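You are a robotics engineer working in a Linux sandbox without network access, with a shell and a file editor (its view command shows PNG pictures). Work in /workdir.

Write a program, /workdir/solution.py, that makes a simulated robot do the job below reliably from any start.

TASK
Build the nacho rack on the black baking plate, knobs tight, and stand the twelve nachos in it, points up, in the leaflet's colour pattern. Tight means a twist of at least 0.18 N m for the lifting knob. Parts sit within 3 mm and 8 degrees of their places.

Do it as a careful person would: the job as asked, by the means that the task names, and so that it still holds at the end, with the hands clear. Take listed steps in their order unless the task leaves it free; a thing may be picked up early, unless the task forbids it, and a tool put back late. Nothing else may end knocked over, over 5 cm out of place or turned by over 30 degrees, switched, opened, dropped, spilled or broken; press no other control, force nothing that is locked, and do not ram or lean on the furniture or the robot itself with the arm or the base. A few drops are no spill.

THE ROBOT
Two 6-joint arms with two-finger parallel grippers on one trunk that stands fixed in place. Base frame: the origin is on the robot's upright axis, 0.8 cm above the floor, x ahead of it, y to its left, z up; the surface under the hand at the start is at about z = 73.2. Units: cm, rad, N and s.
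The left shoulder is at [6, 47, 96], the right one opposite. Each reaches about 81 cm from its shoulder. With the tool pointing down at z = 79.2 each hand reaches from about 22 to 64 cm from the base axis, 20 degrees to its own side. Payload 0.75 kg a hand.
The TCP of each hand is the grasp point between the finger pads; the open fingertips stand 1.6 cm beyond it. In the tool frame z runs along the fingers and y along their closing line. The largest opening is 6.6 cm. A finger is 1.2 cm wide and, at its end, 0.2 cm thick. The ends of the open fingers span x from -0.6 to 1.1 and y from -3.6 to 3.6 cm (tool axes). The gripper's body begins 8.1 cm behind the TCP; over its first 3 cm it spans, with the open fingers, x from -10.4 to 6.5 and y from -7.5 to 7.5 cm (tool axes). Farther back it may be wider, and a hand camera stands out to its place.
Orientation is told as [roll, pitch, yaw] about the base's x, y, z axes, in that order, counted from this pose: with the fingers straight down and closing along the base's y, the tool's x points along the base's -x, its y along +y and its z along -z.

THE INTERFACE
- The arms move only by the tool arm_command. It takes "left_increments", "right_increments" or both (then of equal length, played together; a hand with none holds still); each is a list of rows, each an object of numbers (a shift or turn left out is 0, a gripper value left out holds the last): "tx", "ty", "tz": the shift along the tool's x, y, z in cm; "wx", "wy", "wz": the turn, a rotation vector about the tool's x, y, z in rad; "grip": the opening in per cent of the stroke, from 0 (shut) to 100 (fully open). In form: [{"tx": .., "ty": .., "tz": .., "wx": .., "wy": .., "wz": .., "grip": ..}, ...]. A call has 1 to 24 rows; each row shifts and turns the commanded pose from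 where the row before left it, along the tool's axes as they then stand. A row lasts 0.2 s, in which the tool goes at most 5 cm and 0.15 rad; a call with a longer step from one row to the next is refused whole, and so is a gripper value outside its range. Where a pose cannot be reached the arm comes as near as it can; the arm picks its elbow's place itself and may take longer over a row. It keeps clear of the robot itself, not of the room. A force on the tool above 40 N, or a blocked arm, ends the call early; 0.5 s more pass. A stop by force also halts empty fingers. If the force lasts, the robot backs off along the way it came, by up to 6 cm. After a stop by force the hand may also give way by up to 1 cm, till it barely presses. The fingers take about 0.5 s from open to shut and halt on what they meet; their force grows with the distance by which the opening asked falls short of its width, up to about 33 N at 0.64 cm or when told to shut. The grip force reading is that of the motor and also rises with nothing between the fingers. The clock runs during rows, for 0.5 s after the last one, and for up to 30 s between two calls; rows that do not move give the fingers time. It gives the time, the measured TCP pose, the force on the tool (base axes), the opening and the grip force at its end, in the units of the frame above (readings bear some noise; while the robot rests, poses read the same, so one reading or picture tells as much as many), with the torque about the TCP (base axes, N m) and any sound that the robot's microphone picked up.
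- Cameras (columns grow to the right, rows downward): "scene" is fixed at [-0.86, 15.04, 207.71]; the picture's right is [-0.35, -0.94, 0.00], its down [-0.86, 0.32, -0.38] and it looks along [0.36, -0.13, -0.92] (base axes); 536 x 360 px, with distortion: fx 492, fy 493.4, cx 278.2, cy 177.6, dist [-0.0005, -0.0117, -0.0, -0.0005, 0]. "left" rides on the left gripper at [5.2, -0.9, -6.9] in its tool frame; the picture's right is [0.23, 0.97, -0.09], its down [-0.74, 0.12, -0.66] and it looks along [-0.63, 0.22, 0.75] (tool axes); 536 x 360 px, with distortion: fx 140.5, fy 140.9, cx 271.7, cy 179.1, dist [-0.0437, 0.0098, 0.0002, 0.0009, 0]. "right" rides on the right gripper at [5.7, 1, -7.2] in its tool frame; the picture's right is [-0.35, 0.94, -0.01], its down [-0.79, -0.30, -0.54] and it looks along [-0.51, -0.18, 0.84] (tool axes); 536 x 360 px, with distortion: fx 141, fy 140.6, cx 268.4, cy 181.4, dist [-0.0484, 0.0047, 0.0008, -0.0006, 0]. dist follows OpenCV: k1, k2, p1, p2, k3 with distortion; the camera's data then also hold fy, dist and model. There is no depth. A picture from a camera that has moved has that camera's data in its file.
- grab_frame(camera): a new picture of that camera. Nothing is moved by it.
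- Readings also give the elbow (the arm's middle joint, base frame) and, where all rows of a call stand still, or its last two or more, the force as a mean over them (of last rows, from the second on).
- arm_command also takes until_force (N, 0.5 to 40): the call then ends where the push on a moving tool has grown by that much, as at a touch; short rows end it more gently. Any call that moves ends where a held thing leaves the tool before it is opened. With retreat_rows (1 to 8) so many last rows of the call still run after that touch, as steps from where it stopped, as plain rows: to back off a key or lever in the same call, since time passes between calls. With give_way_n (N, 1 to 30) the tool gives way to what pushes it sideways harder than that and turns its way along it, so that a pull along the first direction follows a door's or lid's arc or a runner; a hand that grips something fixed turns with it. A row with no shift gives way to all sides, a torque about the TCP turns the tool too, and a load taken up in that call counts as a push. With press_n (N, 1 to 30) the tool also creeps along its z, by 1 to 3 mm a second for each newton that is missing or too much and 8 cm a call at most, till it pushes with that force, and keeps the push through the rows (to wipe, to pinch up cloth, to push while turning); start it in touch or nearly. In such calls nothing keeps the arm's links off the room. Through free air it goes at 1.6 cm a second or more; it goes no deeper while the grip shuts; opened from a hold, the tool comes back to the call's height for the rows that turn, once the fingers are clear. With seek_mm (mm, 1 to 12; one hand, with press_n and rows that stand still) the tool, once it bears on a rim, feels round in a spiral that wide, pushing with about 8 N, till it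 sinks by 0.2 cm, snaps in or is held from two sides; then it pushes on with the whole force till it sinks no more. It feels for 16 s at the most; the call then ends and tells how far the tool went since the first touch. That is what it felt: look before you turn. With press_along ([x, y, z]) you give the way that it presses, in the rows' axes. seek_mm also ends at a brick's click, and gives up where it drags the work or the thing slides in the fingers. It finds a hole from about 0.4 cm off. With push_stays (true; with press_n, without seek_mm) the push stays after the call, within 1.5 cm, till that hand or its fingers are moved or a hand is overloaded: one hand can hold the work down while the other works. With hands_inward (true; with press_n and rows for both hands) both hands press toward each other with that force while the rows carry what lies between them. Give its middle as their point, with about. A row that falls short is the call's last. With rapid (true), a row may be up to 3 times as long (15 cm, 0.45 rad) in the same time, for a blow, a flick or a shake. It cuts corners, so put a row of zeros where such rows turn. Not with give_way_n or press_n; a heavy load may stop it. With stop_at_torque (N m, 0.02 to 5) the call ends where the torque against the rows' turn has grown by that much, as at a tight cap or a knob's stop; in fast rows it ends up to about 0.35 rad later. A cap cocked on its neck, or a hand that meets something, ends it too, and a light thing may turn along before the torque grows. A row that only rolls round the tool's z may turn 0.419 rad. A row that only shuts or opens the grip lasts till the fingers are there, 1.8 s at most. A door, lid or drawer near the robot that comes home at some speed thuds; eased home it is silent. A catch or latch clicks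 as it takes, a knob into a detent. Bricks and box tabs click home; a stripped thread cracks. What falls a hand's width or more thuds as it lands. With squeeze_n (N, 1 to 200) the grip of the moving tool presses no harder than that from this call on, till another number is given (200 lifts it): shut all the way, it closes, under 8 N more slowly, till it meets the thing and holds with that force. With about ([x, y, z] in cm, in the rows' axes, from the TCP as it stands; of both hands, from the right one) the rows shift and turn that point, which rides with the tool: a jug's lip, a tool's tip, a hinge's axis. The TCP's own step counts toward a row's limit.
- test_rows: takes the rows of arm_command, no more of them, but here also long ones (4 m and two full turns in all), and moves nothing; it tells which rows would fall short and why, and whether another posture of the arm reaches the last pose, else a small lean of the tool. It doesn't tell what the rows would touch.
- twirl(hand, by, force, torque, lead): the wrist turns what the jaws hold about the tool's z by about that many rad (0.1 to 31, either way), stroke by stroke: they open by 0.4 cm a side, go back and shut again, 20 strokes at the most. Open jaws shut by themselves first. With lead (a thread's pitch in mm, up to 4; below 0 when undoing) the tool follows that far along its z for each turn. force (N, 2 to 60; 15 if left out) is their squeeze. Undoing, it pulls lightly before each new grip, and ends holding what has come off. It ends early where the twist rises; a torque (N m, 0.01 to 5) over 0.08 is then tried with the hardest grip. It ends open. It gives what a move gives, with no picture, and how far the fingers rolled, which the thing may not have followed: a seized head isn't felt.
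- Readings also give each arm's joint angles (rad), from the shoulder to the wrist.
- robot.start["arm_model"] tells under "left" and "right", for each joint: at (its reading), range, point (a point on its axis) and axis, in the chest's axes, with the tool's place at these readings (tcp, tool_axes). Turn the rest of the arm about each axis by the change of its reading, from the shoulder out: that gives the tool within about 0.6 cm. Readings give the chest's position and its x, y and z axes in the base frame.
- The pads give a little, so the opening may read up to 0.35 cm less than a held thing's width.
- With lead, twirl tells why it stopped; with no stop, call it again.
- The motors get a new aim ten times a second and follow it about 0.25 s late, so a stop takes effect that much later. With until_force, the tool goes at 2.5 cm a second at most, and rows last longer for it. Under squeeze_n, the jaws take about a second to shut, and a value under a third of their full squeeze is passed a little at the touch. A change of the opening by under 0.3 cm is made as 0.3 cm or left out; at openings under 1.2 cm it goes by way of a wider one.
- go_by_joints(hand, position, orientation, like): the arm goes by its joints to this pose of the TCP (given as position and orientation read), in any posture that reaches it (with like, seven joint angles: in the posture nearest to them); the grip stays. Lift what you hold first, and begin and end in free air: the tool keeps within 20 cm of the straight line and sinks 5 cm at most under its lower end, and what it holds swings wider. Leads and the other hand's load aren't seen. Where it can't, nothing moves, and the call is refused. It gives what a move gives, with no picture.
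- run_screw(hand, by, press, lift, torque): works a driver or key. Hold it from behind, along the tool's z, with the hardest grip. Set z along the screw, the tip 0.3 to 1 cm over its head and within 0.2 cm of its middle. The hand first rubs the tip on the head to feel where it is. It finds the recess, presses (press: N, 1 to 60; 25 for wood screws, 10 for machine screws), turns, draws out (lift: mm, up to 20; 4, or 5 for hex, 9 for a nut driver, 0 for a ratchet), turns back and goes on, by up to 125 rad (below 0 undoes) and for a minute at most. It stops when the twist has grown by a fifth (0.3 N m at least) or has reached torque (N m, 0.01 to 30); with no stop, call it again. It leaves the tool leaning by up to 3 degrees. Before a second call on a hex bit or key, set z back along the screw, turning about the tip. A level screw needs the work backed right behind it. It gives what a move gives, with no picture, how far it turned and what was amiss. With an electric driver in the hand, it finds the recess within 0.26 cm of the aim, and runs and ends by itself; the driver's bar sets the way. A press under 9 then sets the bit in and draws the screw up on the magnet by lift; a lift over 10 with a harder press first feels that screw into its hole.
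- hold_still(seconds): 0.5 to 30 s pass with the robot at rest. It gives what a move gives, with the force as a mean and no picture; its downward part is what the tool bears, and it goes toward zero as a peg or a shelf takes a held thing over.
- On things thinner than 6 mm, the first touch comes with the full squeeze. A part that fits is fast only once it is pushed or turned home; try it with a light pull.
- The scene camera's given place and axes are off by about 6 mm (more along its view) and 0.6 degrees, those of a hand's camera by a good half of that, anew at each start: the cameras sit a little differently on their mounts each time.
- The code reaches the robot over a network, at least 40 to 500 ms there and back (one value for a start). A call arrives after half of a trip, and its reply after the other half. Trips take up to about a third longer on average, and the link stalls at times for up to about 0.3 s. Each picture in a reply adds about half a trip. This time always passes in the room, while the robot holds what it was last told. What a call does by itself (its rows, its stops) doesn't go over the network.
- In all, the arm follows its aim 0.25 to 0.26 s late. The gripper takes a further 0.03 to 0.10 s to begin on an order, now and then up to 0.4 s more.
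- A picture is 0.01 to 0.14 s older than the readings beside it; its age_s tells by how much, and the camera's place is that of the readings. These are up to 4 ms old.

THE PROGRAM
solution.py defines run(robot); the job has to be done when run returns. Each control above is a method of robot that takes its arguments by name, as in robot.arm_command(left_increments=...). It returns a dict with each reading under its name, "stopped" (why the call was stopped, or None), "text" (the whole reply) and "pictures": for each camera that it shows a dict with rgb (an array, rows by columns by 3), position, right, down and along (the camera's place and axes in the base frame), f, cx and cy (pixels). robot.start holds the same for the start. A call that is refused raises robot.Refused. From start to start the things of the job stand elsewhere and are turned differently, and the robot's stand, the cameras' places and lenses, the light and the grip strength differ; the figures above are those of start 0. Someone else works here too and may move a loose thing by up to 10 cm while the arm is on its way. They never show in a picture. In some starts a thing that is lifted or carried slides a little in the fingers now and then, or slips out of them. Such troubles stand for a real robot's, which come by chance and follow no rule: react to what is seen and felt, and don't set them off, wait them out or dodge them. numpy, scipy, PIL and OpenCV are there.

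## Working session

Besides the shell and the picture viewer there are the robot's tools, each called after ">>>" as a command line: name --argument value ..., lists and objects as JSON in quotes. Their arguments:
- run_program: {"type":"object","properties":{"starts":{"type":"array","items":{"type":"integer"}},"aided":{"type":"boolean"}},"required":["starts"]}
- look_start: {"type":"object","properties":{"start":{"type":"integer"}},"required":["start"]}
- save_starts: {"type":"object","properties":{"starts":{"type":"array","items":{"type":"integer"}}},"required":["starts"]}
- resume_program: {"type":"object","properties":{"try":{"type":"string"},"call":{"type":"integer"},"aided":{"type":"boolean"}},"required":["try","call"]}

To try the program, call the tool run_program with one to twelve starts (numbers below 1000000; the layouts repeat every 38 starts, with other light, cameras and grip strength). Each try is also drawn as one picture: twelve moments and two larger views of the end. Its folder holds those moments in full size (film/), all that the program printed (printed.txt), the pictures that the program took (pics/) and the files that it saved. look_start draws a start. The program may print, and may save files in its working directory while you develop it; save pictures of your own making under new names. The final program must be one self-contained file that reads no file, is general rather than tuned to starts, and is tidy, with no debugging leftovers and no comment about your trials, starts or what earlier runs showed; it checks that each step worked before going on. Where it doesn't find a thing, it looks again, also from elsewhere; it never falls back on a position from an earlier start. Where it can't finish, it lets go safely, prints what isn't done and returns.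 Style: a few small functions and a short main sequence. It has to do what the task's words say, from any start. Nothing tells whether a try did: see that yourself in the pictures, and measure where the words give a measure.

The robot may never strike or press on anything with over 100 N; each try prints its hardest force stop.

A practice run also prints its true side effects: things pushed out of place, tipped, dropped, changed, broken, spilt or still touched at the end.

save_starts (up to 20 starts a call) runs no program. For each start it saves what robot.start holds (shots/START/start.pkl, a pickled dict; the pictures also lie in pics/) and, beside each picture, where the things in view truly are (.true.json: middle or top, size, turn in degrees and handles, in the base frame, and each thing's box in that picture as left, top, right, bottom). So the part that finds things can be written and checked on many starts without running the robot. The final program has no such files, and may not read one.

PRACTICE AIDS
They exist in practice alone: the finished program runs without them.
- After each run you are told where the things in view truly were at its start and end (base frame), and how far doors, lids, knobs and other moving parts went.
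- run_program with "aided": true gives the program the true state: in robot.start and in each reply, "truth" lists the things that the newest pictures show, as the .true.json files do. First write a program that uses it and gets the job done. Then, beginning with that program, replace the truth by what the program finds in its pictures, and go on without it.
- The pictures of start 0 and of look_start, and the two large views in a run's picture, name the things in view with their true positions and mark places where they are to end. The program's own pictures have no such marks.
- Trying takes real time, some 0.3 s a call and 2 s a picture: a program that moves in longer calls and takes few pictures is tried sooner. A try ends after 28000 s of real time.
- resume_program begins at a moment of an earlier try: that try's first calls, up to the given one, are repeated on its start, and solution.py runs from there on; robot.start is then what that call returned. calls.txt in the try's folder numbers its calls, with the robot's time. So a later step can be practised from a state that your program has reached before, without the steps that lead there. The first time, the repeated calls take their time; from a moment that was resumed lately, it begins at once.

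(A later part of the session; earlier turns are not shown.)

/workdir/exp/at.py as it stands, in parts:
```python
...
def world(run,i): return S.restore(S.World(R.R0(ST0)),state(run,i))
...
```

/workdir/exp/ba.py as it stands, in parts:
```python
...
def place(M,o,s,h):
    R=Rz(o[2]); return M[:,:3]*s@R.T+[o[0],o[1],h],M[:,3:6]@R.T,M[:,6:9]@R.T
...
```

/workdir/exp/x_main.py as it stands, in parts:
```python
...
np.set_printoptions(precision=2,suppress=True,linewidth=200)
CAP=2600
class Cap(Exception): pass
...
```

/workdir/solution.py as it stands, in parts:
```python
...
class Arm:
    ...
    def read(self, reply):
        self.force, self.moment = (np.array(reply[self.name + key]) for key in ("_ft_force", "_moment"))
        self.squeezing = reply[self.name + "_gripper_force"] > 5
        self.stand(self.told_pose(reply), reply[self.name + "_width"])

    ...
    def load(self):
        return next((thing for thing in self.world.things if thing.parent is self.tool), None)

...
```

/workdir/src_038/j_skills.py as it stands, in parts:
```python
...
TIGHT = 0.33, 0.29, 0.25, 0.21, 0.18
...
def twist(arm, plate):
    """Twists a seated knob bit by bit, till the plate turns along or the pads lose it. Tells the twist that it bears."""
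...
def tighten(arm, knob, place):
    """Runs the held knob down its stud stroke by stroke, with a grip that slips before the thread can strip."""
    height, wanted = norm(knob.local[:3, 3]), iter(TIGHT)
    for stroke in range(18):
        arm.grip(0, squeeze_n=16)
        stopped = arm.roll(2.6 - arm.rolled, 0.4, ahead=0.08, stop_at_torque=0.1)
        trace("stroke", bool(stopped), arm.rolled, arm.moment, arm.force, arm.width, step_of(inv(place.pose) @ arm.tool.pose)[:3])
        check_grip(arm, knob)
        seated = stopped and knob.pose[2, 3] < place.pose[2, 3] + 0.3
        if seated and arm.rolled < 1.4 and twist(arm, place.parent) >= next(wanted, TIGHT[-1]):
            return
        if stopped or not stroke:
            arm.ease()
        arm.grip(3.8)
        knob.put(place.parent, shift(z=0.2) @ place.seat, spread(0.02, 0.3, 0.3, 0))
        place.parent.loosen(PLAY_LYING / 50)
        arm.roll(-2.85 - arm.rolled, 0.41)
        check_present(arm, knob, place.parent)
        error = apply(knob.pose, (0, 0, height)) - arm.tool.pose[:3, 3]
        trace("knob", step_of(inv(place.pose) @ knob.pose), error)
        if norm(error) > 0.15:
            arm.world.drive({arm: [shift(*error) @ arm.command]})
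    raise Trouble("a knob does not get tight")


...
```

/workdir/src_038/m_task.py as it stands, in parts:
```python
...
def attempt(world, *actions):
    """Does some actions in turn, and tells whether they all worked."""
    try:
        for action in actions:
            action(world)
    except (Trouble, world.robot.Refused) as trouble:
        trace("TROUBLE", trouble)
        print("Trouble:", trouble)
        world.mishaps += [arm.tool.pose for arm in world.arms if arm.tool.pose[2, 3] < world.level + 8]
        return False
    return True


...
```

```bash
cd /workdir && grep -n "fitted\|\.fit(" src/*.py; grep -n "def sitter" -A8 src/*.py; grep -n "def fit" -A8 src/d_world.py src/f_scene.py; grep -n "def lose" -A12 src/*.py; cat src/h_survey.py | sed -n '/^def survey/,$p'
```

```text
src/d_world.py:4:    """A frame whose place on its parent is estimated, with or without a shape. `fitted` marks a part in its seat."""
src/d_world.py:29:        """Its own edges and those of the rack's parts that are fitted on it."""
src/d_world.py:30:        parts = [part for part in self.parts if part.fitted and part.shape not in NACHOS]
src/d_world.py:65:        self.parent, self.local, self.fitted = parent, local, False
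src/d_world.py:70:        self.fitted = True
src/f_scene.py:84:            near = norm(node.middle - view.pose[:3, 3]) < min(50, 23 * node.shape.radius) and not node.fitted
src/f_scene.py:96:                own = other is node or other.fitted and other.parent is node
src/g_find.py:138:            lost[k].fit(board, probes[slot].local)
src/h_survey.py:29:        elif thing.found and not (thing.fitted or thing.held):
src/h_survey.py:51:            nacho.fit(place.parent, place.seat)
src/h_survey.py:57:        if nacho.parent is world.plate and not nacho.fitted:
src/i_plan.py:43:                   if not (other is thing or other.fitted))
src/i_plan.py:46:        return next((part for part in self.parent.parts if part.shape in shapes and part.fitted
src/j_skills.py:212:    thing.fitted = thing.shape in NACHOS and place.depth > 0
src/j_skills.py:217:        thing.fit(place.parent, place.seat)
src/i_plan.py:45:    def sitter(self, *shapes):
src/i_plan.py-46-        return next((part for part in self.parent.parts if part.shape in shapes and part.fitted
src/i_plan.py-47-                     and norm((part.local - self.seat)[:3, 3]) < 1), None)
src/i_plan.py-48-
src/i_plan.py-49-
src/i_plan.py-50-def grasp_at(x, y, low, yaw, pitch, lean=0):
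src/i_plan.py-51-    """A pose of the tool with its pads at a spot and its fingertips down to a height; a lean tips its closing line."""
src/i_plan.py-52-    pose = downward(0, 0, 0, 0, pitch) @ shift(x=-0.27 * (pitch != 0), z=-1.0)
src/i_plan.py-53-    pose = shift(z=-apply(pose, FINGERS[1].bodies[0])[:, 2].min()) @ pose
src/d_world.py:68:    def fit(self, parent, local):
src/d_world.py-69-        self.put(parent, local, np.zeros(6))
src/d_world.py-70-        self.fitted = True
src/d_world.py-71-
src/d_world.py-72-    def lose(self):
src/d_world.py-73-        self.put(None, np.eye(4), np.zeros(6))
src/d_world.py-74-
src/d_world.py-75-    def fade(self, kept, doubt):
src/d_world.py-76-        """Keeps a share of each error and adds a fresh doubt."""
src/d_world.py:72:    def lose(self):
src/d_world.py-73-        self.put(None, np.eye(4), np.zeros(6))
src/d_world.py-74-
src/d_world.py-75-    def fade(self, kept, doubt):
src/d_world.py-76-        """Keeps a share of each error and adds a fresh doubt."""
src/d_world.py-77-        covariance = self.world.covariance
src/d_world.py-78-        covariance[self.span] *= np.asarray(kept)[:, None]
src/d_world.py-79-        covariance[:, self.span] *= kept
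src/d_world.py-80-        self.loosen(np.diag(np.square(doubt)))
src/d_world.py-81-
src/d_world.py-82-    def loosen(self, covariance):
src/d_world.py-83-        self.world.covariance[self.span, self.span] += covariance
src/d_world.py-84-
def survey(world):
    """Looks over the whole table, then closely at what may be a missing part, and once more from elsewhere if need be."""
    views = []
    for lookouts in (LOOKOUTS, MORE_LOOKOUTS):
        if not views or world.lost(*COUNTS):
            views += look_round(world, lookouts)
            find_all(world, views)
            inspect_rack(world)
            for shapes in KINDRED:
                if world.lost(*shapes) and not world.lost(PLATE, BOARD):
                    find_strays(world, views, shapes)


# ---------------------------------------------------------------- parts that lie anyhow

VOXEL = 0.25
KINDRED = (RAIL, BAR), (KNOB, RED), (GREEN,), (YELLOW,)  # Shapes of much the same colour.


def stray_picture(world, view, shapes):
    """How like some kindred shapes each pixel looks, leaving out the known ones. Yellow is a little greener than wood."""
    hues = view.hues(np.dstack(np.meshgrid(*map(np.arange, view.size))))
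    like, greenness = np.max([likeness(hues, COLOURS[shape], 1.15) for shape in shapes], 0), -hues[0] - hues[1]
    for wood in (view.cover([board]) > 0 for board in world.all(BOARD) if YELLOW in shapes):
        greener = greenness - np.median(np.append(greenness[wood & (hues[2] > -0.6)], 0.3))
        like[wood] = (likeness(hues, COLOURS[YELLOW], 1.7) * (abs(greener - 0.27) < 0.15))[wood]
    return np.float32(like * (cv2.dilate(view.cover(world.all(*shapes)), None) == 0))


def stray_likeness(world, views, shapes, points):
    """How like some kindred shapes points look, as a mean over the views that show them against the open table."""
    total, weights = 0, 0.05
    for view in views:
        view.enter()
        pixels, sight = np.float32(view.pixels(points)), view.pose[:3, 3] - points
        ground = points - sight * (points[..., 2:] - world.level) / sight[..., 2:].clip(1)
        weight = view.shows(pixels, view.cover(view.arm.fingers)) * world.open[cells_of(ground)] * (25 / norm(sight, axis=-1)) ** 4
        total += weight * cv2.remap(stray_picture(world, view, shapes), pixels, None, cv2.INTER_LINEAR)
        weights += weight
    world.refresh()
    return total / weights


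def stray_spots(world, views, shapes):
    """Points over the open table, best first, where a colour shows that no known thing accounts for."""
    layers = np.array([apply(world.table.pose @ shift(z=height), CELLS) for height in (0.4, 1.6, 3, 5)])
    scores = np.array([cv2.GaussianBlur(stray_likeness(world, views, shapes, layer), (0, 0), 1.5) for layer in layers])
    scores *= cv2.erode(world.open, np.ones((5, 5)), borderValue=0) & (layers[..., 2] < cv2.dilate(relief(world), np.ones((9, 9))) + 2)
    while world.lost(*shapes) and scores.max() > 0.12:
        spot = layers[np.unravel_index(scores.argmax(), scores.shape)]
        trace("SPOT", shapes[-1].name, spot, scores.max())
        yield spot
        scores[norm((layers - spot)[..., :2], axis=-1) < shapes[-1].radius + 1] = 0
        for thing in world.all(*shapes):
            scores[thing.distance(layers) < 1.5] = 0


def lookout(world, eye, spot, heights):
    """The cost, the arm and the pose of its tool that are best for a look at a spot from a point."""
    choices = [(np.inf, None, None)]
    for arm, yaw, pitch in itertools.product(world.arms, range(0, 360, 30), (-15, 0, 20, 40)):
        camera = downward(0, 0, 0, yaw, pitch) @ arm.mount
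        camera[:3, 3] = eye
        pose, facing = camera @ inv(arm.mount), camera[:3, 2] @ (spot - eye) / norm(spot - eye)
        if facing > 0.72 and not arm.load:
            choices.append((strain(arm, pose, heights, 6.6) + abs(pitch) / 40 - facing - arm.side * spot[1] / 5, arm, pose))
    return min(choices, key=cost_of)


def look_closely(world, spot):
    heights, views = relief(world) + 2, []
    eyes = [apply(side, (8, 0, max(spot[2] + 13, world.level + 17))) + spot * (1, 1, 0) for side in turns(2, 5)]
    lookouts = [lookout(world, eye, spot, heights) for eye in eyes]
    for arm in world.arms:
        for pose in sorted((pose for _, chosen, pose in lookouts if chosen is arm), key=lambda pose: arm.angles(pose)[5]):
            hop(arm, pose)
            views.append(world.look(arm))
        make_way(world)
    return views


def fit_stray(thing, face, spot, volume):
    """The pose near one of a thing's faces at which it best fills a volume of likeness round a spot."""
    chance, corners = np.random.default_rng(0), thing.shape.corners
    points = chance.uniform(corners.min(0) - 1, corners.max(0) + 1, (6000, 3))
    outside, lying = thing.shape.distance(points), scaled(face, 0) @ shift(*-thing.shape.middle * thing.size)
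    inner, halo = (apply(lying, points[chosen][:120] * thing.size) for chosen in (outside < 0, abs(outside - 0.7) < 0.3))
    stride = np.r_[1, 1, 1, np.minimum(1 / thing.shape.radius, (1, 0.3)), 0.3]
    trials = chance.standard_normal((3000, 6)) * stride
    trials[:, 3] = chance.uniform(-90, 90, len(trials)) * DEG
    trials[:, :3] -= Rotation.from_euler("ZYX", trials[:, 3:]).apply(chance.choice(inner, len(trials)))

    def filled(points):
        at = Rotation.from_euler("ZYX", trials[:, 3:]).as_matrix() @ points.T + trials[:, :3, None]
        index = np.int32(at.swapaxes(1, 2) / VOXEL + np.divide(volume.shape, 2)).clip(0, np.subtract(volume.shape, 1))
        return volume[tuple(index.T)].mean(0)

    for width in np.geomspace(0.7, 0.06, 14):
        unrest = 0.1 * (trials[:, 4:] ** 2).sum(1) + 0.2 * trials[:, 2].clip(-0.7) * (thing.shape is KNOB)
        best = trials[np.argsort(0.4 * filled(halo) - filled(inner) + unrest)[:20]]
        trials = np.vstack([best, np.repeat(best, 25, 0) + chance.standard_normal((500, 6)) * stride * width])
    return shift(*spot + best[0, :3]) @ turn(*Rotation.from_euler("ZYX", best[0, 3:]).as_rotvec()) @ lying


def stray_poses(world, views, shapes, spot):
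    """For a lost thing of each shape and for each of its faces, the likeliest pose on the table near a spot."""
    reach = 1.6 * max(shape.radius for shape in shapes) + 1.5
    across, up = (np.arange(-count, count + 1) * VOXEL for count in (int(reach / VOXEL), 18))
    points = spot + np.stack(np.meshgrid(across, across, up, indexing="ij"), -1)
    volume = stray_likeness(world, views, shapes, points.reshape(len(across), -1, 3)).reshape(points.shape[:3]) ** 2
    floor = cv2.erode(relief(world, world.all(RAIL, BAR, KNOB, *NACHOS)), np.ones((7, 7)))
    volume[points[..., 2] < floor[cells_of(points)] - 0.15] = -0.3
    return [(thing, inv(world.table.pose) @ fit_stray(thing, face, spot, volume))
            for shape in shapes for thing in world.lost(shape)[:1] for face in shape.faces]


def level_out(thing):
    """Takes a thing that is nearly level to be quite so."""
    axis = thing.local[:3, abs(thing.local[2, :3]).argmax()]
    middle, corners = apply(thing.local, thing.shape.middle * thing.size), thing.shape.corners
    level = shift(*middle) @ turn(*np.cross(axis, (0, 0, np.sign(axis[2])))) @ shift(*-middle) @ thing.local
    if norm(apply(level, corners) - apply(thing.local, corners), axis=1).max() < 0.25:
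        thing.put(thing.parent, level, spread(0.15, 0.15, 0, 5 / thing.shape.radius))


def place_stray(world, views, shapes, spot):
    """Finds out which lost thing lies near a spot, if any, and how."""
    views, trials = sorted(views, key=lambda view: norm(view.pose[:3, 3] - spot))[:8], []
    for thing, pose in stray_poses(world, views, shapes, spot):
        saved, doubt = world.save(), np.r_[0.3, 0.3, 0.3, 0.15, [0.4 / thing.shape.radius] * 2]
        thing.put(world.table, pose, doubt)
        trials.append((evidence(world, views, thing, 0.55) - 100 * (burial(world, thing) > 0.7), thing, thing.local, doubt / 2))
        world.restore(saved)
        thing.lose()
    _, thing, pose, doubt = max(trials, key=cost_of)
    thing.put(world.table, pose, doubt)
    level_out(thing)
    confirm(world, views, thing, {RAIL: 0.6, BAR: 0.6, KNOB: 0.48}.get(thing.shape, 0.4))
    if thing.found and sum((nacho.distance(thing.points) < 0.4).mean() > 0.7 for nacho in world.all(*NACHOS)) > 1:
        thing.lose()
    settle(world, thing)
    trace("STRAY", thing.shape.name, thing.found and (thing.middle, thing.pose[2, :3]))


def find_strays(world, views, shapes):
    """Looks closely at the spots where lost things may lie, and adds to the views."""
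    for spot in itertools.islice(stray_spots(world, views, shapes), len(world.lost(*shapes)) + 3):
        views += look_closely(world, spot)
        for shape in (shape for shape in shapes if shape not in NACHOS):
            find(world, views, shape)
        if world.lost(*shapes) and all(thing.distance(spot) > 1 for thing in world.all(*shapes)):
            place_stray(world, views, shapes, spot)
        world.refresh()
    map_table(world, views)
    world.refresh()
```

```bash
cd /workdir && cat src/e_arm.py | sed -n '/^class Arm/,$p'; grep -n "def drive" -A45 src/*.py | cut -d- -f3-
```

```text
class Arm:
    """An arm's chain of frames, each with its estimated error, and its last readings."""

    def __init__(self, world, name, start):
        self.world, self.name, self.side = world, name, 1 if name == "left" else -1
        self.shoulder = np.array([6, 47 * self.side, 96.0])
        self.reading = self.command = self.told_pose(start)
        self.mount = inv(self.reading) @ camera_pose(start["pictures"][name])
        self.gain = np.float32(1)
        self.links = [world.add(None, shift(*self.shoulder), (0.6, 0.3, 0.3, 0.001, 0.001, 0.001))]
        for axis, doubt in zip(JOINT_AXES, (0.6, 0.6, 0.6, 1.5, 1.5, 3)):
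            self.links.append(world.add(self.links[-1], np.eye(4), np.eye(6)[axis] * doubt * DEG))
        self.tool = world.add(self.links[-1], np.eye(4), WOBBLE, PALM)
        self.tool.joint = shift(z=WRIST)
        self.camera = world.add(self.tool, self.mount, spread(0.3, 0.3, 0.4, 0.4))
        self.fingers = [world.add(self.tool, np.eye(4), (0, 0.02, 0, 0, 0, 0), FINGERS[side]) for side in (1, -1)]
        self.read(start)

    def told_pose(self, reply):
        pose = shift(*reply[self.name + "_position"])
        pose[:3, :3] = Rotation.from_euler("xyz", reply[self.name + "_orientation"]).as_matrix() * (-1, 1, -1)
        return pose

    def read(self, reply):
        self.force, self.moment = (np.array(reply[self.name + key]) for key in ("_ft_force", "_moment"))
        self.squeezing = reply[self.name + "_gripper_force"] > 5
        self.stand(self.told_pose(reply), reply[self.name + "_width"])

    def stand(self, reading, width):
        """Sets the chain to a reading. The tool's own small error is renewed the more, the farther it has moved."""
        kept = np.exp(-norm(step_of(inv(self.reading) @ reading) / (40, 40, 40, 2, 2, 2)))
        self.tool.local = frame(step_of(self.tool.local) * kept)
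        self.tool.fade(np.full(6, kept), WOBBLE * np.sqrt(1 - kept ** 2))
        self.reading, self.width = reading, width
        for link, joint in zip(self.links[1:], self.joint_frames(self.angles(reading))):
            link.joint = joint
        for finger, side in zip(self.fingers, (1, -1)):
            finger.joint = shift(y=side * width / 2)

    @staticmethod
    def joint_frames(q):
        return (turn(z=q[0]), turn(y=q[1]), shift(*UPPER_ARM) @ turn(y=q[2]),
                shift(z=FOREARM) @ turn(z=q[3]), turn(y=q[4]), turn(z=q[5]))

    def pose_of(self, angles):
        return np.linalg.multi_dot([shift(*self.shoulder), *self.joint_frames(angles), shift(z=WRIST)])

    def wrist(self, pose):
        return pose[:3, 3] - WRIST * pose[:3, 2] - self.shoulder

    def angles(self, pose):
        """The joint angles that give a pose, or that stretch toward it."""
        x, y, z = wrist = self.wrist(pose)
        upper, crook = norm(UPPER_ARM), np.arctan2(UPPER_ARM[0], UPPER_ARM[2])
        far = min(norm(wrist), upper + FOREARM - 0.05)
        rise = np.arccos((upper ** 2 + far ** 2 - FOREARM ** 2) / (2 * upper * far))
        bend = np.arccos((far ** 2 - upper ** 2 - FOREARM ** 2) / (2 * upper * FOREARM))
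        q = np.arctan2(y, x), np.arctan2(np.hypot(x, y), z) - rise - crook, bend + crook
        m = (turn(z=q[0]) @ turn(y=q[1] + q[2])).T @ pose
        return np.r_[q, np.arctan2(m[1, 2], m[0, 2]), np.arccos(m[2, 2]), np.arctan2(m[2, 1], -m[2, 0])]

    def angles_for(self, pose):
        """The joint readings at which the tool truly has a pose."""
        angles = self.angles(pose)
        for _ in range(3):
            chain = [joint @ link.local for joint, link in zip(self.joint_frames(angles), self.links[1:])]
            true = np.linalg.multi_dot([self.links[0].pose, *chain, self.tool.joint @ self.tool.local])
            angles = self.angles(self.pose_of(angles) @ inv(true) @ pose)
        return angles

    @property
    def load(self):
        return next((thing for thing in self.world.things if thing.parent is self.tool), None)

    @property
    def other(self):
        return self.world.arms[self.side > 0]

    @property
    def rolled(self):
        return self.angles(self.reading)[5]

    @property
    def slack(self):
        """How far each joint's command is ahead of the joint."""
        return self.angles(self.command) + SAG - self.angles(self.reading)

    def line(self, start, end, pace):
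        """Poses on the straight way between two postures, with the wrist turning as its joints allow."""
        a, b = self.pose_of(start)[:3, 3], self.pose_of(end)[:3, 3]
        for count in itertools.count(int(norm(b - a) / pace) + 1):
            poses = [self.pose_of(angles) for angles in np.linspace(start, end, count + 1)]
            for pose, point in zip(poses, np.linspace(a, b, count + 1)):
                pose[:3, 3] = point
            if all(norm(step_of(inv(p) @ q)[3:]) < 0.145 for p, q in zip(poses, poses[1:])):
                return poses[1:]

    def reachable(self, pose):
        """The nearest pose, turned the same way, that neither the stretched arm nor the shoulder's stop rules out."""
        wrist = self.wrist(pose)
        angles = self.angles(shift(*wrist * min(0, STRETCH / norm(wrist) - 1)) @ pose)
        angles[1] = min(angles[1], SHOULDER_STOP)
        return shift(*self.wrist(self.pose_of(angles)) - wrist) @ pose

    def rows(self, path):
        path = [self.reachable(pose) for pose in path]
        steps = [step_of(inv(a) @ b) for a, b in zip([self.command] + path, path)]
        self.command = path[-1]
        return [dict(zip(("tx", "ty", "tz", "wx", "wy", "wz"), step.round(6).tolist())) for step in steps]

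    def route(self, poses, pace):
        """The commands that take the tool through true poses, with each joint's backlash taken up first."""
        stops = [self.angles(self.reading)] + [self.angles_for(pose) for pose in poses]
        slack, path = self.slack.clip(-BACKLASH, BACKLASH), []
        for start, end in zip(stops, stops[1:]):
            slack = np.where(abs(end - start) > 0.0005, np.sign(end - start) * BACKLASH, slack)
            path += self.line(self.angles((path or [self.command])[-1]), start + slack - SAG, 4)
            path += self.line(start + slack - SAG, end + slack - SAG, pace)
        return path + path[-1:]

    def anchor(self, before):
        """Joints that have turned freely have their backlash taken up, which tells where the command now stands."""
        after = self.angles(self.reading)
        slack = np.where(abs(after - before) > 0.0035, np.sign(after - before), self.slack).clip(-BACKLASH, BACKLASH)
        self.command = self.pose_of(after + slack - SAG)

    def move(self, *poses, pace=4.0):
        before = self.angles_for(poses[-2]) if len(poses) > 1 else self.angles(self.reading)
        self.world.drive({self: self.route(poses, pace)})
        self.anchor(before)

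    def ease(self):
        """Takes the command back to where the arm is, so that it presses on nothing."""
        end = self.angles(self.reading) + self.slack.clip(-BACKLASH / 2, BACKLASH / 2) - SAG
        self.world.drive({self: self.line(self.angles(self.command), end, 4)})

    def send(self, rows, **options):
        return self.world.call(self.world.robot.arm_command, **{self.name + "_increments": rows}, **options)

    def roll(self, angle, step, ahead=0.0, rests=0, **options):
        """Turns the tool about its own axis, and tells whether that was stopped."""
        count = int(abs(angle) / step) + 1
        stopped = self.send([{"wz": float(angle / count), "tz": ahead / count}] * count + [{}] * rests, **options)["stopped"]
        self.command = self.reading if stopped else self.command @ shift(z=ahead) @ turn(z=angle)
        return stopped

    def nudge(self, at, step, sharpness):
        """Moves a frame that rides with the tool by a small step. The shoulder, which sticks most, only sinks."""
        rows = self.tool.lever(at)
        rates = np.stack([rows[:, link.span][:, axis] for link, axis in zip(self.links[1:], JOINT_AXES)], 1)
        system = np.vstack([rates * sharpness[:, None], np.diag(RELUCTANCE)])
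        way = np.linalg.lstsq(system, np.r_[step * sharpness, np.zeros(6)], rcond=None)[0]
        way[1] = max(way[1], 0)
        way /= max(1, abs(way).max() / 0.1)
        sense = np.sign(way) * (abs(way) > LEAST_TURN)
        way += sense * np.maximum(0.6 * BACKLASH - sense * self.slack, 0)
        start = self.angles(self.command)
        self.world.drive({self: self.line(start, start + way, 1.5)})

    def grip(self, width, **options):
        self.send([{"grip": float(np.clip(width / 0.066, 0, 100))}], **options)


src/f_scene.py:32:    def drive(self, paths, **options):
        """Leads the arms' commands through lists of poses, all in the same time."""
        count = max(map(len, paths.values()))
        rows = {arm.name + "_increments": arm.rows([path[k * len(path) // count] for k in range(count)])
                for arm, path in paths.items()}
        for first in range(0, count, 24):
            part = {name: steps[first:first + 24] for name, steps in rows.items()}
            reply = self.call(self.robot.arm_command, **part, **options)
            stopped = reply["stopped"] or next((key for key in reply if "out of reach" in key), None)
            if stopped:
                for arm in paths:
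                    arm.command = arm.reading
                self.keep_out += 0.7 * ("robot's body" in reply["text"])
                raise Trouble(stopped)

    def shoot(self, arm):
        return View(arm, self.robot.grab_frame(camera=arm.name)["pictures"][arm.name])

    def look(self, arm, *keen):
        for thing in keen:
            thing.loosen(self.play(thing) / 1000)
        arm.tool.loosen(np.diag(WOBBLE ** 2) / 10)
        view = self.shoot(arm)
        self.see(view, keen=keen)
        return view

    @property
    def level(self):
        return self.table.pose[2, 3]

    def all(self, *shapes):
        return [node for shape in shapes for node in self.nodes if node.shape is shape and node.found]

    def lost(self, *shapes):
        return [node for node in self.nodes if node.shape in shapes and not node.parent]

    @property
    def things(self):
        return self.all(*COLOURS)

    def play(self, thing):
        """The covariance of the ways in which a thing can come to shift."""
        if thing.held:
            carry = adjoint(inv(thing.local))
            return carry @ PLAY_HELD @ carry.T * thing.shape.scales
        return PLAY_LYING if thing.parent is self.table and thing.local[2, 2] > 0.9999 else PLAY_SEATED
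```

```bash
cd /workdir && python - <<'EOF'
from ed import *
import inspect, ed
print(inspect.getsource(ed))
EOF
python - <<'EOF'
import re
p='/workdir/src/j_skills.py'; s=open(p).read()
a='''        if seated and arm.rolled < 1.4 and twist(arm, place.parent) >= next(wanted, TIGHT[-1]):
            return
'''
b='''        if seated and arm.rolled < 1.4:
            borne = twist(arm, place.parent)
            if borne >= next(wanted, TIGHT[-1]):
                print(f"A knob is tight at {borne:.2f} N m.")
                return
'''
assert s.count(a)==1; open(p,'w').write(s.replace(a,b))
p='/workdir/src/m_task.py'; s=open(p).read()
a='''        print("Trouble:", trouble)
'''
b='''        print("Trouble:", trouble, *(f"(with a {arm.load.shape.name})" for arm in world.arms if arm.load))
'''
assert s.count(a)==1; open(p,'w').write(s.replace(a,b))
EOF
sed -i 's/^CAP=2600/CAP=3600/' exp/x_main.py; ./build.sh exp/x_main.py
```

```text
def sub(f,*pairs):
    f='/workdir/'+f; s=open(f).read()
    for a,b in zip(pairs[::2],pairs[1::2]):
        if a not in s: print('NOT FOUND in',f,':',a[:70]); continue
        s=s.replace(a,b)
    open(f,'w').write(s)
def cut(f,a,b,new):
    """replace from a up to (not including) b; b=None: to the end"""
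    f='/workdir/'+f; s=open(f).read(); i=s.index(a); j=len(s) if b is None else s.index(b,i+1)
    open(f,'w').write(s[:i]+new+s[j:])
```

>>> run_program --starts '[1002,1004,1005,1006,1007,1009,1010,1011]' --aided true

```text
start 1002: the program ran to its end; ended at 1301 s after 1001 calls; force stops 0; side effects: none; picture: runs/040_start1002/film.png
truly, at the start (base frame, cm): baking plate middle [53.8, -2.1, 76.2], turned -109.0 degrees; slotted rail middle [30.9, 12.5, 74.8], turned -101.0 degrees; slotted rail middle [38.5, -6.1, 74.8], turned -102.0 degrees; slotted rail middle [41.4, 24.3, 74.8], turned 75.0 degrees; slotted rail middle [28.2, -15.2, 74.8], turned -107.0 degrees; clamp bar middle [49.3, 32.4, 74.3], turned -7.0 degrees; clamp bar middle [60.0, -37.4, 74.3], turned 31.0 degrees; spinach nacho middle [59.0, 25.4, 76.8], turned -100.0 degrees; spinach nacho middle [51.2, -30.4, 76.8], turned -102.0 degrees; spinach nacho middle [47.0, -29.5, 76.8], turned 78.0 degrees; spinach nacho middle [50.7, 18.3, 76.3], turned 83.0 degrees; beetroot nacho middle [44.4, -21.0, 76.8], turned -102.0 degrees; beetroot nacho middle [61.9, 17.1, 76.8], turned 80.0 degrees; beetroot nacho middle [52.8, -22.8, 76.8], turned -102.0 degrees; beetroot nacho middle [48.6, -21.9, 76.8], turned 78.0 degrees; corn nacho middle [57.7, 17.8, 76.8], turned 80.0 degrees
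truly, at the end (base frame, cm): baking plate middle [43.2, -0.4, 76.2], turned -98.0 degrees; slotted rail middle [45.2, -0.7, 75.5], turned -98.0 degrees; slotted rail middle [41.2, -0.1, 75.5], turned -98.0 degrees; slotted rail middle [49.3, -1.3, 75.5], turned 82.0 degrees; slotted rail middle [37.1, 0.4, 75.5], turned -98.0 degrees; clamp bar middle [44.6, 10.2, 76.8], turned 82.0 degrees; clamp bar middle [41.7, -11.0, 76.8], turned 82.0 degrees; spinach nacho middle [42.0, 6.3, 77.7], turned -98.0 degrees; spinach nacho middle [37.0, 0.3, 77.7], turned -98.0 degrees; spinach nacho middle [44.4, -7.0, 77.7], turned 82.0 degrees; spinach nacho middle [49.3, -1.5, 77.7], turned 82.0 degrees; beetroot nacho middle [45.2, -0.6, 77.7], turned -98.0 degrees; beetroot nacho middle [50.3, 5.1, 77.7], turned 82.0 degrees; beetroot nacho middle [36.3, -5.8, 77.7], turned -98.0 degrees; beetroot nacho middle [41.1, -0.3, 77.7], turned 82.0 degrees; corn nacho middle [46.1, 5.6, 77.7], turned 82.0 degrees
A knob is tight at 0.40 N m.
A knob is tight at 0.36 N m.
The rack is built and loaded.
calls 1001 t 1301 cpu 44

start 1004: the program ran to its end; ended at 2504 s after 1414 calls; force stops 0; side effects: none; picture: runs/040_start1004/film.png
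truly, at the start (base frame, cm): baking plate middle [50.7, 16.3, 76.4], turned -95.0 degrees; slotted rail middle [36.9, 18.3, 75.0], turned -83.0 degrees; slotted rail middle [30.7, -0.7, 75.0], turned -78.0 degrees; slotted rail middle [29.0, 24.9, 75.0], turned -66.0 degrees; slotted rail middle [35.1, 0.6, 75.0], turned -82.0 degrees; clamp bar middle [31.9, 45.4, 74.6], turned -157.0 degrees; clamp bar middle [40.9, -20.0, 74.6], turned 132.0 degrees; spinach nacho middle [54.9, -14.1, 77.0], turned 119.0 degrees; spinach nacho middle [58.5, -12.2, 77.0], turned 119.0 degrees; spinach nacho middle [46.5, 36.1, 77.0], turned 97.0 degrees; spinach nacho middle [55.0, -5.6, 77.0], turned 119.0 degrees; beetroot nacho middle [42.4, 35.5, 77.0], turned -82.0 degrees; beetroot nacho middle [51.4, -7.5, 77.0], turned -61.0 degrees; beetroot nacho middle [47.7, -9.5, 77.0], turned 118.0 degrees; beetroot nacho middle [45.4, 43.4, 77.0], turned -82.0 degrees; corn nacho middle [49.4, 44.0, 77.0], turned 98.0 degrees
truly, at the end (base frame, cm): baking plate middle [34.6, 7.1, 76.4], turned -96.0 degrees; slotted rail middle [36.5, 7.0, 75.7], turned -95.0 degrees; slotted rail middle [40.4, 6.5, 75.7], turned -95.0 degrees; slotted rail middle [32.6, 7.3, 75.7], turned -95.0 degrees; slotted rail middle [28.8, 7.7, 75.7], turned -96.0 degrees; clamp bar middle [35.6, 17.3, 77.0], turned -96.0 degrees; clamp bar middle [33.7, -3.0, 77.0], turned 84.0 degrees; spinach nacho middle [35.9, 1.0, 77.8], turned 84.0 degrees; spinach nacho middle [28.8, 7.9, 77.8], turned 85.0 degrees; spinach nacho middle [40.4, 6.4, 77.8], turned 84.0 degrees; spinach nacho middle [33.2, 13.4, 77.8], turned 84.0 degrees; beetroot nacho middle [41.0, 12.7, 77.8], turned -96.0 degrees;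 beetroot nacho middle [32.6, 7.5, 77.8], turned -95.0 degrees; beetroot nacho middle [28.2, 1.8, 77.8], turned 85.0 degrees; beetroot nacho middle [36.5, 6.9, 77.8], turned -96.0 degrees; corn nacho middle [32.0, 1.5, 77.8], turned 84.0 degrees
Trouble: the rail is not where it was
Trouble: the rail is not where it was
A knob is tight at 0.36 N m.
Trouble: the knob is not where it was (with a knob)
Trouble: the knob is not in the left hand
A knob is tight at 0.35 N m.
Trouble: the yellow nacho does not go into its place (with a yellow nacho)
The rack is built and loaded.
calls 1414 t 2504 cpu 73

start 1005: the program ran to its end; ended at 1359 s after 1155 calls; force stops 0; side effects: none; picture: runs/040_start1005/film.png
truly, at the start (base frame, cm): baking plate middle [43.6, -11.0, 75.6], turned -105.0 degrees; slotted rail middle [20.8, 2.5, 74.3], turned -96.0 degrees; slotted rail middle [21.2, -23.1, 74.3], turned -98.0 degrees; slotted rail middle [27.8, 6.7, 74.3], turned -97.0 degrees; slotted rail middle [24.9, -21.3, 74.3], turned -99.0 degrees; clamp bar middle [30.9, -9.2, 73.9], turned 170.0 degrees; clamp bar middle [25.3, -40.6, 73.9], turned -62.0 degrees; spinach nacho middle [47.4, -30.7, 76.2], turned 80.0 degrees; spinach nacho middle [55.6, 18.2, 76.2], turned -117.0 degrees; spinach nacho middle [62.6, 14.6, 76.2], turned 63.0 degrees; spinach nacho middle [43.6, -30.1, 76.2], turned 80.0 degrees; beetroot nacho middle [59.1, 16.4, 76.2], turned 62.0 degrees; beetroot nacho middle [52.4, 11.9, 76.2], turned -117.0 degrees; beetroot nacho middle [59.4, 8.4, 76.2], turned -116.0 degrees; beetroot nacho middle [40.0, -37.3, 75.7], turned 86.0 degrees; corn nacho middle [51.3, -31.3, 76.2], turned 82.0 degrees
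truly, at the end (base frame, cm): baking plate middle [39.2, -1.2, 75.6], turned -95.0 degrees; slotted rail middle [41.0, -1.4, 75.0], turned -95.0 degrees; slotted rail middle [37.4, -1.0, 75.0], turned -95.0 degrees; slotted rail middle [33.7, -0.7, 75.0], turned -95.0 degrees; slotted rail middle [44.8, -1.6, 75.0], turned -95.0 degrees; clamp bar middle [40.1, 8.4, 76.1], turned -95.0 degrees; clamp bar middle [38.3, -10.8, 76.1], turned -95.0 degrees; spinach nacho middle [44.8, -1.6, 77.0], turned 85.0 degrees; spinach nacho middle [37.9, 4.9, 77.0], turned 85.0 degrees; spinach nacho middle [33.7, -0.6, 77.0], turned -95.0 degrees; spinach nacho middle [40.5, -7.2, 77.0], turned 85.0 degrees; beetroot nacho middle [41.1, -1.2, 77.0], turned -95.0 degrees; beetroot nacho middle [37.4, -1.1, 77.0], turned -95.0 degrees; beetroot nacho middle [33.2, -6.5, 77.0], turned -95.0 degrees; beetroot nacho middle [45.3, 4.1, 77.0], turned -95.0 degrees; corn nacho middle [44.3, -7.5, 77.0], turned 85.0 degrees
Trouble: the bar is not where it was
A knob is tight at 0.34 N m.
A knob is tight at 0.33 N m.
The rack is built and loaded.
calls 1155 t 1359 cpu 56

start 1006: the program ran to its end; ended at 1657 s after 1275 calls; force stops 0; side effects: none; picture: runs/040_start1006/film.png
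truly, at the start (base frame, cm): baking plate middle [53.7, -5.0, 76.6], turned -108.0 degrees; slotted rail middle [34.1, 14.0, 75.3], turned -105.0 degrees; slotted rail middle [32.8, -10.5, 75.3], turned -113.0 degrees; slotted rail middle [41.2, 12.0, 75.3], turned -92.0 degrees; slotted rail middle [39.1, -12.9, 75.3], turned -111.0 degrees; clamp bar middle [44.9, 35.2, 74.9], turned 14.0 degrees; clamp bar middle [35.7, -34.9, 74.9], turned 6.0 degrees; spinach nacho middle [60.6, 23.6, 77.2], turned 74.0 degrees; spinach nacho middle [64.4, 22.5, 77.2], turned 73.0 degrees; spinach nacho middle [62.4, 15.5, 77.2], turned -106.0 degrees; spinach nacho middle [49.4, -22.6, 77.2], turned -116.0 degrees; beetroot nacho middle [50.0, -30.9, 77.2], turned -116.0 degrees; beetroot nacho middle [66.3, 14.4, 77.2], turned 74.0 degrees; beetroot nacho middle [42.7, -27.5, 77.2], turned 65.0 degrees; beetroot nacho middle [58.5, 16.6, 77.2], turned -106.0 degrees; corn nacho middle [53.1, -24.3, 77.2], turned 65.0 degrees
truly, at the end (base frame, cm): baking plate middle [41.1, 1.1, 76.6], turned -113.0 degrees; slotted rail middle [46.5, -1.1, 76.0], turned -113.0 degrees; slotted rail middle [39.4, 1.8, 76.0], turned -113.0 degrees; slotted rail middle [42.9, 0.5, 76.0], turned -113.0 degrees; slotted rail middle [35.8, 3.3, 76.0], turned -113.0 degrees; clamp bar middle [44.9, 10.3, 77.2], turned 67.0 degrees; clamp bar middle [37.2, -8.0, 77.2], turned -113.0 degrees; spinach nacho middle [40.6, -5.1, 78.0], turned -113.0 degrees; spinach nacho middle [35.7, 3.2, 78.0], turned 67.0 degrees; spinach nacho middle [41.7, 7.1, 78.0], turned -113.0 degrees; spinach nacho middle [46.4, -1.2, 78.0], turned -112.0 degrees; beetroot nacho middle [39.3, 1.7, 78.0], turned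 -113.0 degrees; beetroot nacho middle [33.6, -2.1, 78.0], turned 67.0 degrees; beetroot nacho middle [42.8, 0.3, 78.0], turned 67.0 degrees; beetroot nacho middle [48.8, 4.4, 78.0], turned 67.0 degrees; corn nacho middle [37.0, -3.6, 78.0], turned 67.0 degrees
Trouble: stopped in row 9 (left hand): the held thing left the tool; the commanded pose is now the measured one
Trouble: stopped in row 6 (left hand): the held thing left the tool; the commanded pose is now the measured one (with a rail)
A knob is tight at 0.34 N m.
Trouble: the knob is not where it was (with a knob)
A knob is tight at 0.42 N m.
Trouble: left hand out of reach, approached as far as the arm can
The rack is built and loaded.
calls 1275 t 1656 cpu 56

start 1007: the program ran to its end; ended at 3112 s after 1892 calls; force stops 0; side effects: none; picture: runs/040_start1007/film.png
truly, at the start (base frame, cm): baking plate middle [52.1, 4.4, 76.8], turned -73.0 degrees; slotted rail middle [27.4, 12.4, 75.5], turned -84.0 degrees; slotted rail middle [53.1, -32.2, 75.5], turned -176.0 degrees; slotted rail middle [32.0, 15.1, 75.5], turned -81.0 degrees; slotted rail middle [36.8, 16.5, 75.5], turned -83.0 degrees; clamp bar middle [34.3, 39.5, 75.1], turned -88.0 degrees; clamp bar middle [30.5, -27.6, 75.1], turned -173.0 degrees; spinach nacho middle [50.3, 28.4, 77.4], turned 109.0 degrees; spinach nacho middle [56.9, -21.7, 77.4], turned -82.0 degrees; spinach nacho middle [46.6, 27.1, 77.4], turned -71.0 degrees; spinach nacho middle [52.2, -15.2, 77.4], turned 98.0 degrees; beetroot nacho middle [40.6, 32.4, 77.4], turned -70.0 degrees; beetroot nacho middle [58.3, -12.8, 76.9], turned 94.0 degrees; beetroot nacho middle [44.3, 33.7, 77.4], turned -71.0 degrees; beetroot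 nacho middle [53.1, -22.2, 77.4], turned 97.0 degrees; corn nacho middle [49.2, -22.7, 77.4], turned 97.0 degrees
truly, at the end (base frame, cm): baking plate middle [41.5, -0.3, 76.8], turned -77.0 degrees; slotted rail middle [36.0, -1.5, 76.2], turned -77.0 degrees; slotted rail middle [47.0, 0.9, 76.2], turned -77.0 degrees; slotted rail middle [39.7, -0.7, 76.2], turned -77.0 degrees; slotted rail middle [43.3, 0.1, 76.2], turned -77.0 degrees; clamp bar middle [39.4, 9.1, 77.3], turned -77.0 degrees; clamp bar middle [43.7, -9.6, 77.3], turned 103.0 degrees; spinach nacho middle [37.4, -7.2, 78.2], turned 102.0 degrees; spinach nacho middle [56.5, -21.7, 77.4], turned -82.0 degrees; spinach nacho middle [46.5, 27.1, 77.4], turned -71.0 degrees; spinach nacho middle [51.6, -15.1, 77.4], turned 98.0 degrees; beetroot nacho middle [40.5, 32.4, 77.4], turned -71.0 degrees; beetroot nacho middle [29.3, -4.2, 76.9], turned 105.0 degrees; beetroot nacho middle [44.0, 33.6, 77.4], turned -71.0 degrees; beetroot nacho middle [52.7, -22.2, 77.4], turned 98.0 degrees; corn nacho middle [49.0, -22.9, 77.4], turned 98.0 degrees
Trouble: stopped in row 13 (right hand): the held thing left the tool; the commanded pose is now the measured one
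Trouble: stopped in row 11 (right hand): the held thing left the tool; the commanded pose is now the measured one (with a rail)
A knob is tight at 0.36 N m.
Trouble: the knob is not where it was
A knob is tight at 0.36 N m.
Trouble: the red nacho does not go into its place (with a red nacho)
Trouble: the red nacho does not go into its place (with a red nacho)
Trouble: the red nacho does not go into its place (with a red nacho)
Trouble: the red nacho does not go into its place (with a red nacho)
Trouble: the red nacho does not go into its place (with a red nacho)
Trouble: the red nacho does not go into its place (with a red nacho)
Trouble: the green nacho does not go into its place (with a green nacho)
Trouble: the green nacho does not go into its place (with a green nacho)
Trouble: the green nacho does not go into its place (with a green nacho)
Trouble: the green nacho does not go into its place (with a green nacho)
Trouble: the green nacho does not go into its place (with a green nacho)
Trouble: the green nacho does not go into its place (with a green nacho)
Trouble: the green nacho does not go into its place (with a green nacho)
Trouble: the green nacho does not go into its place (with a green nacho)
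Trouble: the red nacho does not go into its place (with a red nacho)
Not done: a red nacho is not in its place; a green nacho is not in its place; a yellow nacho is not in its place; a yellow nacho is not in its place; a red nacho is not in its place; a green nacho is not in its place; a green nacho is not in its place; a red nacho is not in its place; a yellow nacho is not in its place; a yellow nacho is not in its place; a green nacho is not in its place; a red nacho is not in its place
calls 1892 t 3112 cpu 132

start 1009: the program ran to its end; ended at 1450 s after 1072 calls; force stops 0; side effects: none; picture: runs/040_start1009/film.png
truly, at the start (base frame, cm): baking plate middle [36.3, -2.8, 75.7], turned -91.0 degrees; slotted rail middle [18.8, 10.5, 74.4], turned -87.0 degrees; slotted rail middle [20.3, -15.6, 74.4], turned -86.0 degrees; slotted rail middle [24.1, 8.3, 74.4], turned -90.0 degrees; slotted rail middle [25.7, -18.1, 74.4], turned -90.0 degrees; clamp bar middle [24.7, 33.5, 74.0], turned -102.0 degrees; clamp bar middle [31.7, -23.6, 74.0], turned -157.0 degrees; spinach nacho middle [45.1, 16.1, 76.2], turned 101.0 degrees; spinach nacho middle [36.1, 21.5, 76.2], turned -79.0 degrees; spinach nacho middle [41.2, 15.3, 76.2], turned 101.0 degrees; spinach nacho middle [38.9, -28.3, 76.2], turned 103.0 degrees; beetroot nacho middle [39.9, 22.2, 76.2], turned 101.0 degrees; beetroot nacho middle [42.7, -27.5, 76.2], turned 103.0 degrees; beetroot nacho middle [45.0, -19.8, 76.2], turned -78.0 degrees; beetroot nacho middle [46.5, -26.6, 76.2], turned 102.0 degrees; corn nacho middle [37.4, -21.4, 76.2], turned -78.0 degrees
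truly, at the end (base frame, cm): baking plate middle [35.9, -2.3, 75.7], turned -96.0 degrees; slotted rail middle [41.4, -2.8, 75.1], turned 85.0 degrees; slotted rail middle [37.8, -2.5, 75.1], turned -96.0 degrees; slotted rail middle [33.9, -2.2, 75.0], turned -96.0 degrees; slotted rail middle [30.4, -1.8, 75.0], turned -96.0 degrees; clamp bar middle [36.7, 7.4, 76.2], turned -96.0 degrees; clamp bar middle [35.0, -11.8, 76.2], turned 84.0 degrees; spinach nacho middle [37.2, -8.3, 77.0], turned 84.0 degrees; spinach nacho middle [30.4, -1.9, 77.0], turned -96.0 degrees; spinach nacho middle [34.4, 3.5, 77.0], turned 84.0 degrees; spinach nacho middle [41.4, -3.0, 77.0], turned 85.0 degrees; beetroot nacho middle [41.9, 2.8, 77.0], turned 85.0 degrees; beetroot nacho middle [34.0, -2.2, 77.0], turned 84.0 degrees; beetroot nacho middle [37.8, -2.4, 77.0], turned -95.0 degrees; beetroot nacho middle [29.8, -7.3, 77.0], turned 84.0 degrees; corn nacho middle [40.8, -8.5, 77.0], turned -95.0 degrees
Trouble: left hand out of reach, approached as far as the arm can
A knob is tight at 0.36 N m.
A knob is tight at 0.34 N m.
The rack is built and loaded.
calls 1072 t 1450 cpu 59

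start 1010: the program ran to its end; ended at 1336 s after 1002 calls; force stops 0; side effects: none; picture: runs/040_start1010/film.png
truly, at the start (base frame, cm): baking plate middle [56.7, 7.2, 76.5], turned -111.0 degrees; slotted rail middle [33.8, 21.3, 75.2], turned -92.0 degrees; slotted rail middle [28.8, -5.8, 75.2], turned -103.0 degrees; slotted rail middle [45.5, 34.4, 75.2], turned 116.0 degrees; slotted rail middle [39.9, -2.1, 75.2], turned -58.0 degrees; clamp bar middle [57.5, 46.3, 74.9], turned -84.0 degrees; clamp bar middle [36.3, -21.3, 74.9], turned 140.0 degrees; spinach nacho middle [62.3, 36.1, 77.0], turned 56.0 degrees; spinach nacho middle [65.0, 26.4, 77.0], turned -123.0 degrees; spinach nacho middle [52.0, -16.0, 77.0], turned 75.0 degrees; spinach nacho middle [65.5, 34.1, 77.0], turned -123.0 degrees; beetroot nacho middle [61.8, 28.5, 77.0], turned 57.0 degrees; beetroot nacho middle [68.6, 32.1, 77.0], turned 57.0 degrees; beetroot nacho middle [54.0, -23.4, 77.0], turned 76.0 degrees; beetroot nacho middle [48.4, -15.1, 77.0], turned -104.0 degrees; corn nacho middle [55.6, -16.9, 77.0], turned 75.0 degrees
truly, at the end (base frame, cm): baking plate middle [43.2, 1.6, 76.5], turned -107.0 degrees; slotted rail middle [48.3, 0.1, 75.9], turned -107.0 degrees; slotted rail middle [44.9, 1.1, 75.9], turned -107.0 degrees; slotted rail middle [41.4, 2.2, 75.9], turned -107.0 degrees; slotted rail middle [38.1, 3.2, 75.9], turned -107.0 degrees; clamp bar middle [45.9, 10.5, 77.0], turned -107.0 degrees; clamp bar middle [40.5, -7.2, 77.0], turned 73.0 degrees; spinach nacho middle [43.4, -4.1, 77.8], turned 73.0 degrees; spinach nacho middle [38.1, 3.1, 77.8], turned 73.0 degrees; spinach nacho middle [48.2, 0.1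, 77.8], turned 73.0 degrees; spinach nacho middle [43.0, 7.6, 77.8], turned 73.0 degrees; beetroot nacho middle [49.9, 5.2, 77.8], turned 73.0 degrees; beetroot nacho middle [36.4, -1.9, 77.8], turned -107.0 degrees; beetroot nacho middle [41.4, 2.2, 77.8], turned 73.0 degrees; beetroot nacho middle [44.9, 1.1, 77.8], turned -107.0 degrees; corn nacho middle [39.8, 8.6, 77.8], turned 73.0 degrees
A knob is tight at 0.34 N m.
A knob is tight at 0.43 N m.
The rack is built and loaded.
calls 1002 t 1336 cpu 43

start 1011: the program ran to its end; ended at 1304 s after 870 calls; force stops 0; side effects: none; picture: runs/040_start1011/film.png
truly, at the start (base frame, cm): baking plate middle [45.9, 1.1, 76.2], turned -84.0 degrees; slotted rail middle [23.1, 11.4, 74.8], turned -75.0 degrees; slotted rail middle [24.8, -13.0, 74.8], turned -80.0 degrees; slotted rail middle [31.7, 9.2, 74.8], turned -84.0 degrees; slotted rail middle [33.0, -16.3, 74.8], turned -93.0 degrees; clamp bar middle [28.1, 28.1, 74.4], turned -97.0 degrees; clamp bar middle [30.0, -37.9, 74.4], turned 141.0 degrees; spinach nacho middle [49.5, -28.2, 76.8], turned -77.0 degrees; spinach nacho middle [46.2, 19.6, 76.8], turned 92.0 degrees; spinach nacho middle [43.6, -21.8, 76.8], turned 102.0 degrees; spinach nacho middle [42.0, 19.5, 76.8], turned -87.0 degrees; beetroot nacho middle [46.0, 27.2, 76.8], turned 92.0 degrees; beetroot nacho middle [50.4, 19.7, 76.8], turned 92.0 degrees; beetroot nacho middle [45.4, -29.2, 76.8], turned -76.0 degrees; beetroot nacho middle [51.8, -19.8, 76.8], turned -76.0 degrees; corn nacho middle [47.7, -20.8, 76.8], turned -77.0 degrees
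truly, at the end (base frame, cm): baking plate middle [44.4, 1.5, 76.2], turned -87.0 degrees; slotted rail middle [50.3, 2.0, 75.5], turned -87.0 degrees; slotted rail middle [46.4, 1.6, 75.5], turned -87.0 degrees; slotted rail middle [38.4, 1.1, 75.5], turned -87.0 degrees; slotted rail middle [42.4, 1.4, 75.5], turned -87.0 degrees; clamp bar middle [43.7, 11.9, 76.8], turned -86.0 degrees; clamp bar middle [45.0, -8.8, 76.8], turned 93.0 degrees; spinach nacho middle [38.4, 1.2, 77.7], turned -86.0 degrees; spinach nacho middle [50.3, 1.9, 77.7], turned 94.0 degrees; spinach nacho middle [46.8, -4.4, 77.7], turned 93.0 degrees; spinach nacho middle [42.1, 7.6, 77.7], turned -86.0 degrees; beetroot nacho middle [46.4, 1.7, 77.7], turned 93.0 degrees; beetroot nacho middle [49.9, 8.2, 77.7], turned 94.0 degrees; beetroot nacho middle [38.7, -4.9, 77.7], turned -87.0 degrees; beetroot nacho middle [42.3, 1.2, 77.7], turned -87.0 degrees; corn nacho middle [50.8, -4.2, 77.7], turned 93.0 degrees
A knob is tight at 0.34 N m.
A knob is tight at 0.37 N m.
The rack is built and loaded.
calls 870 t 1304 cpu 39
```

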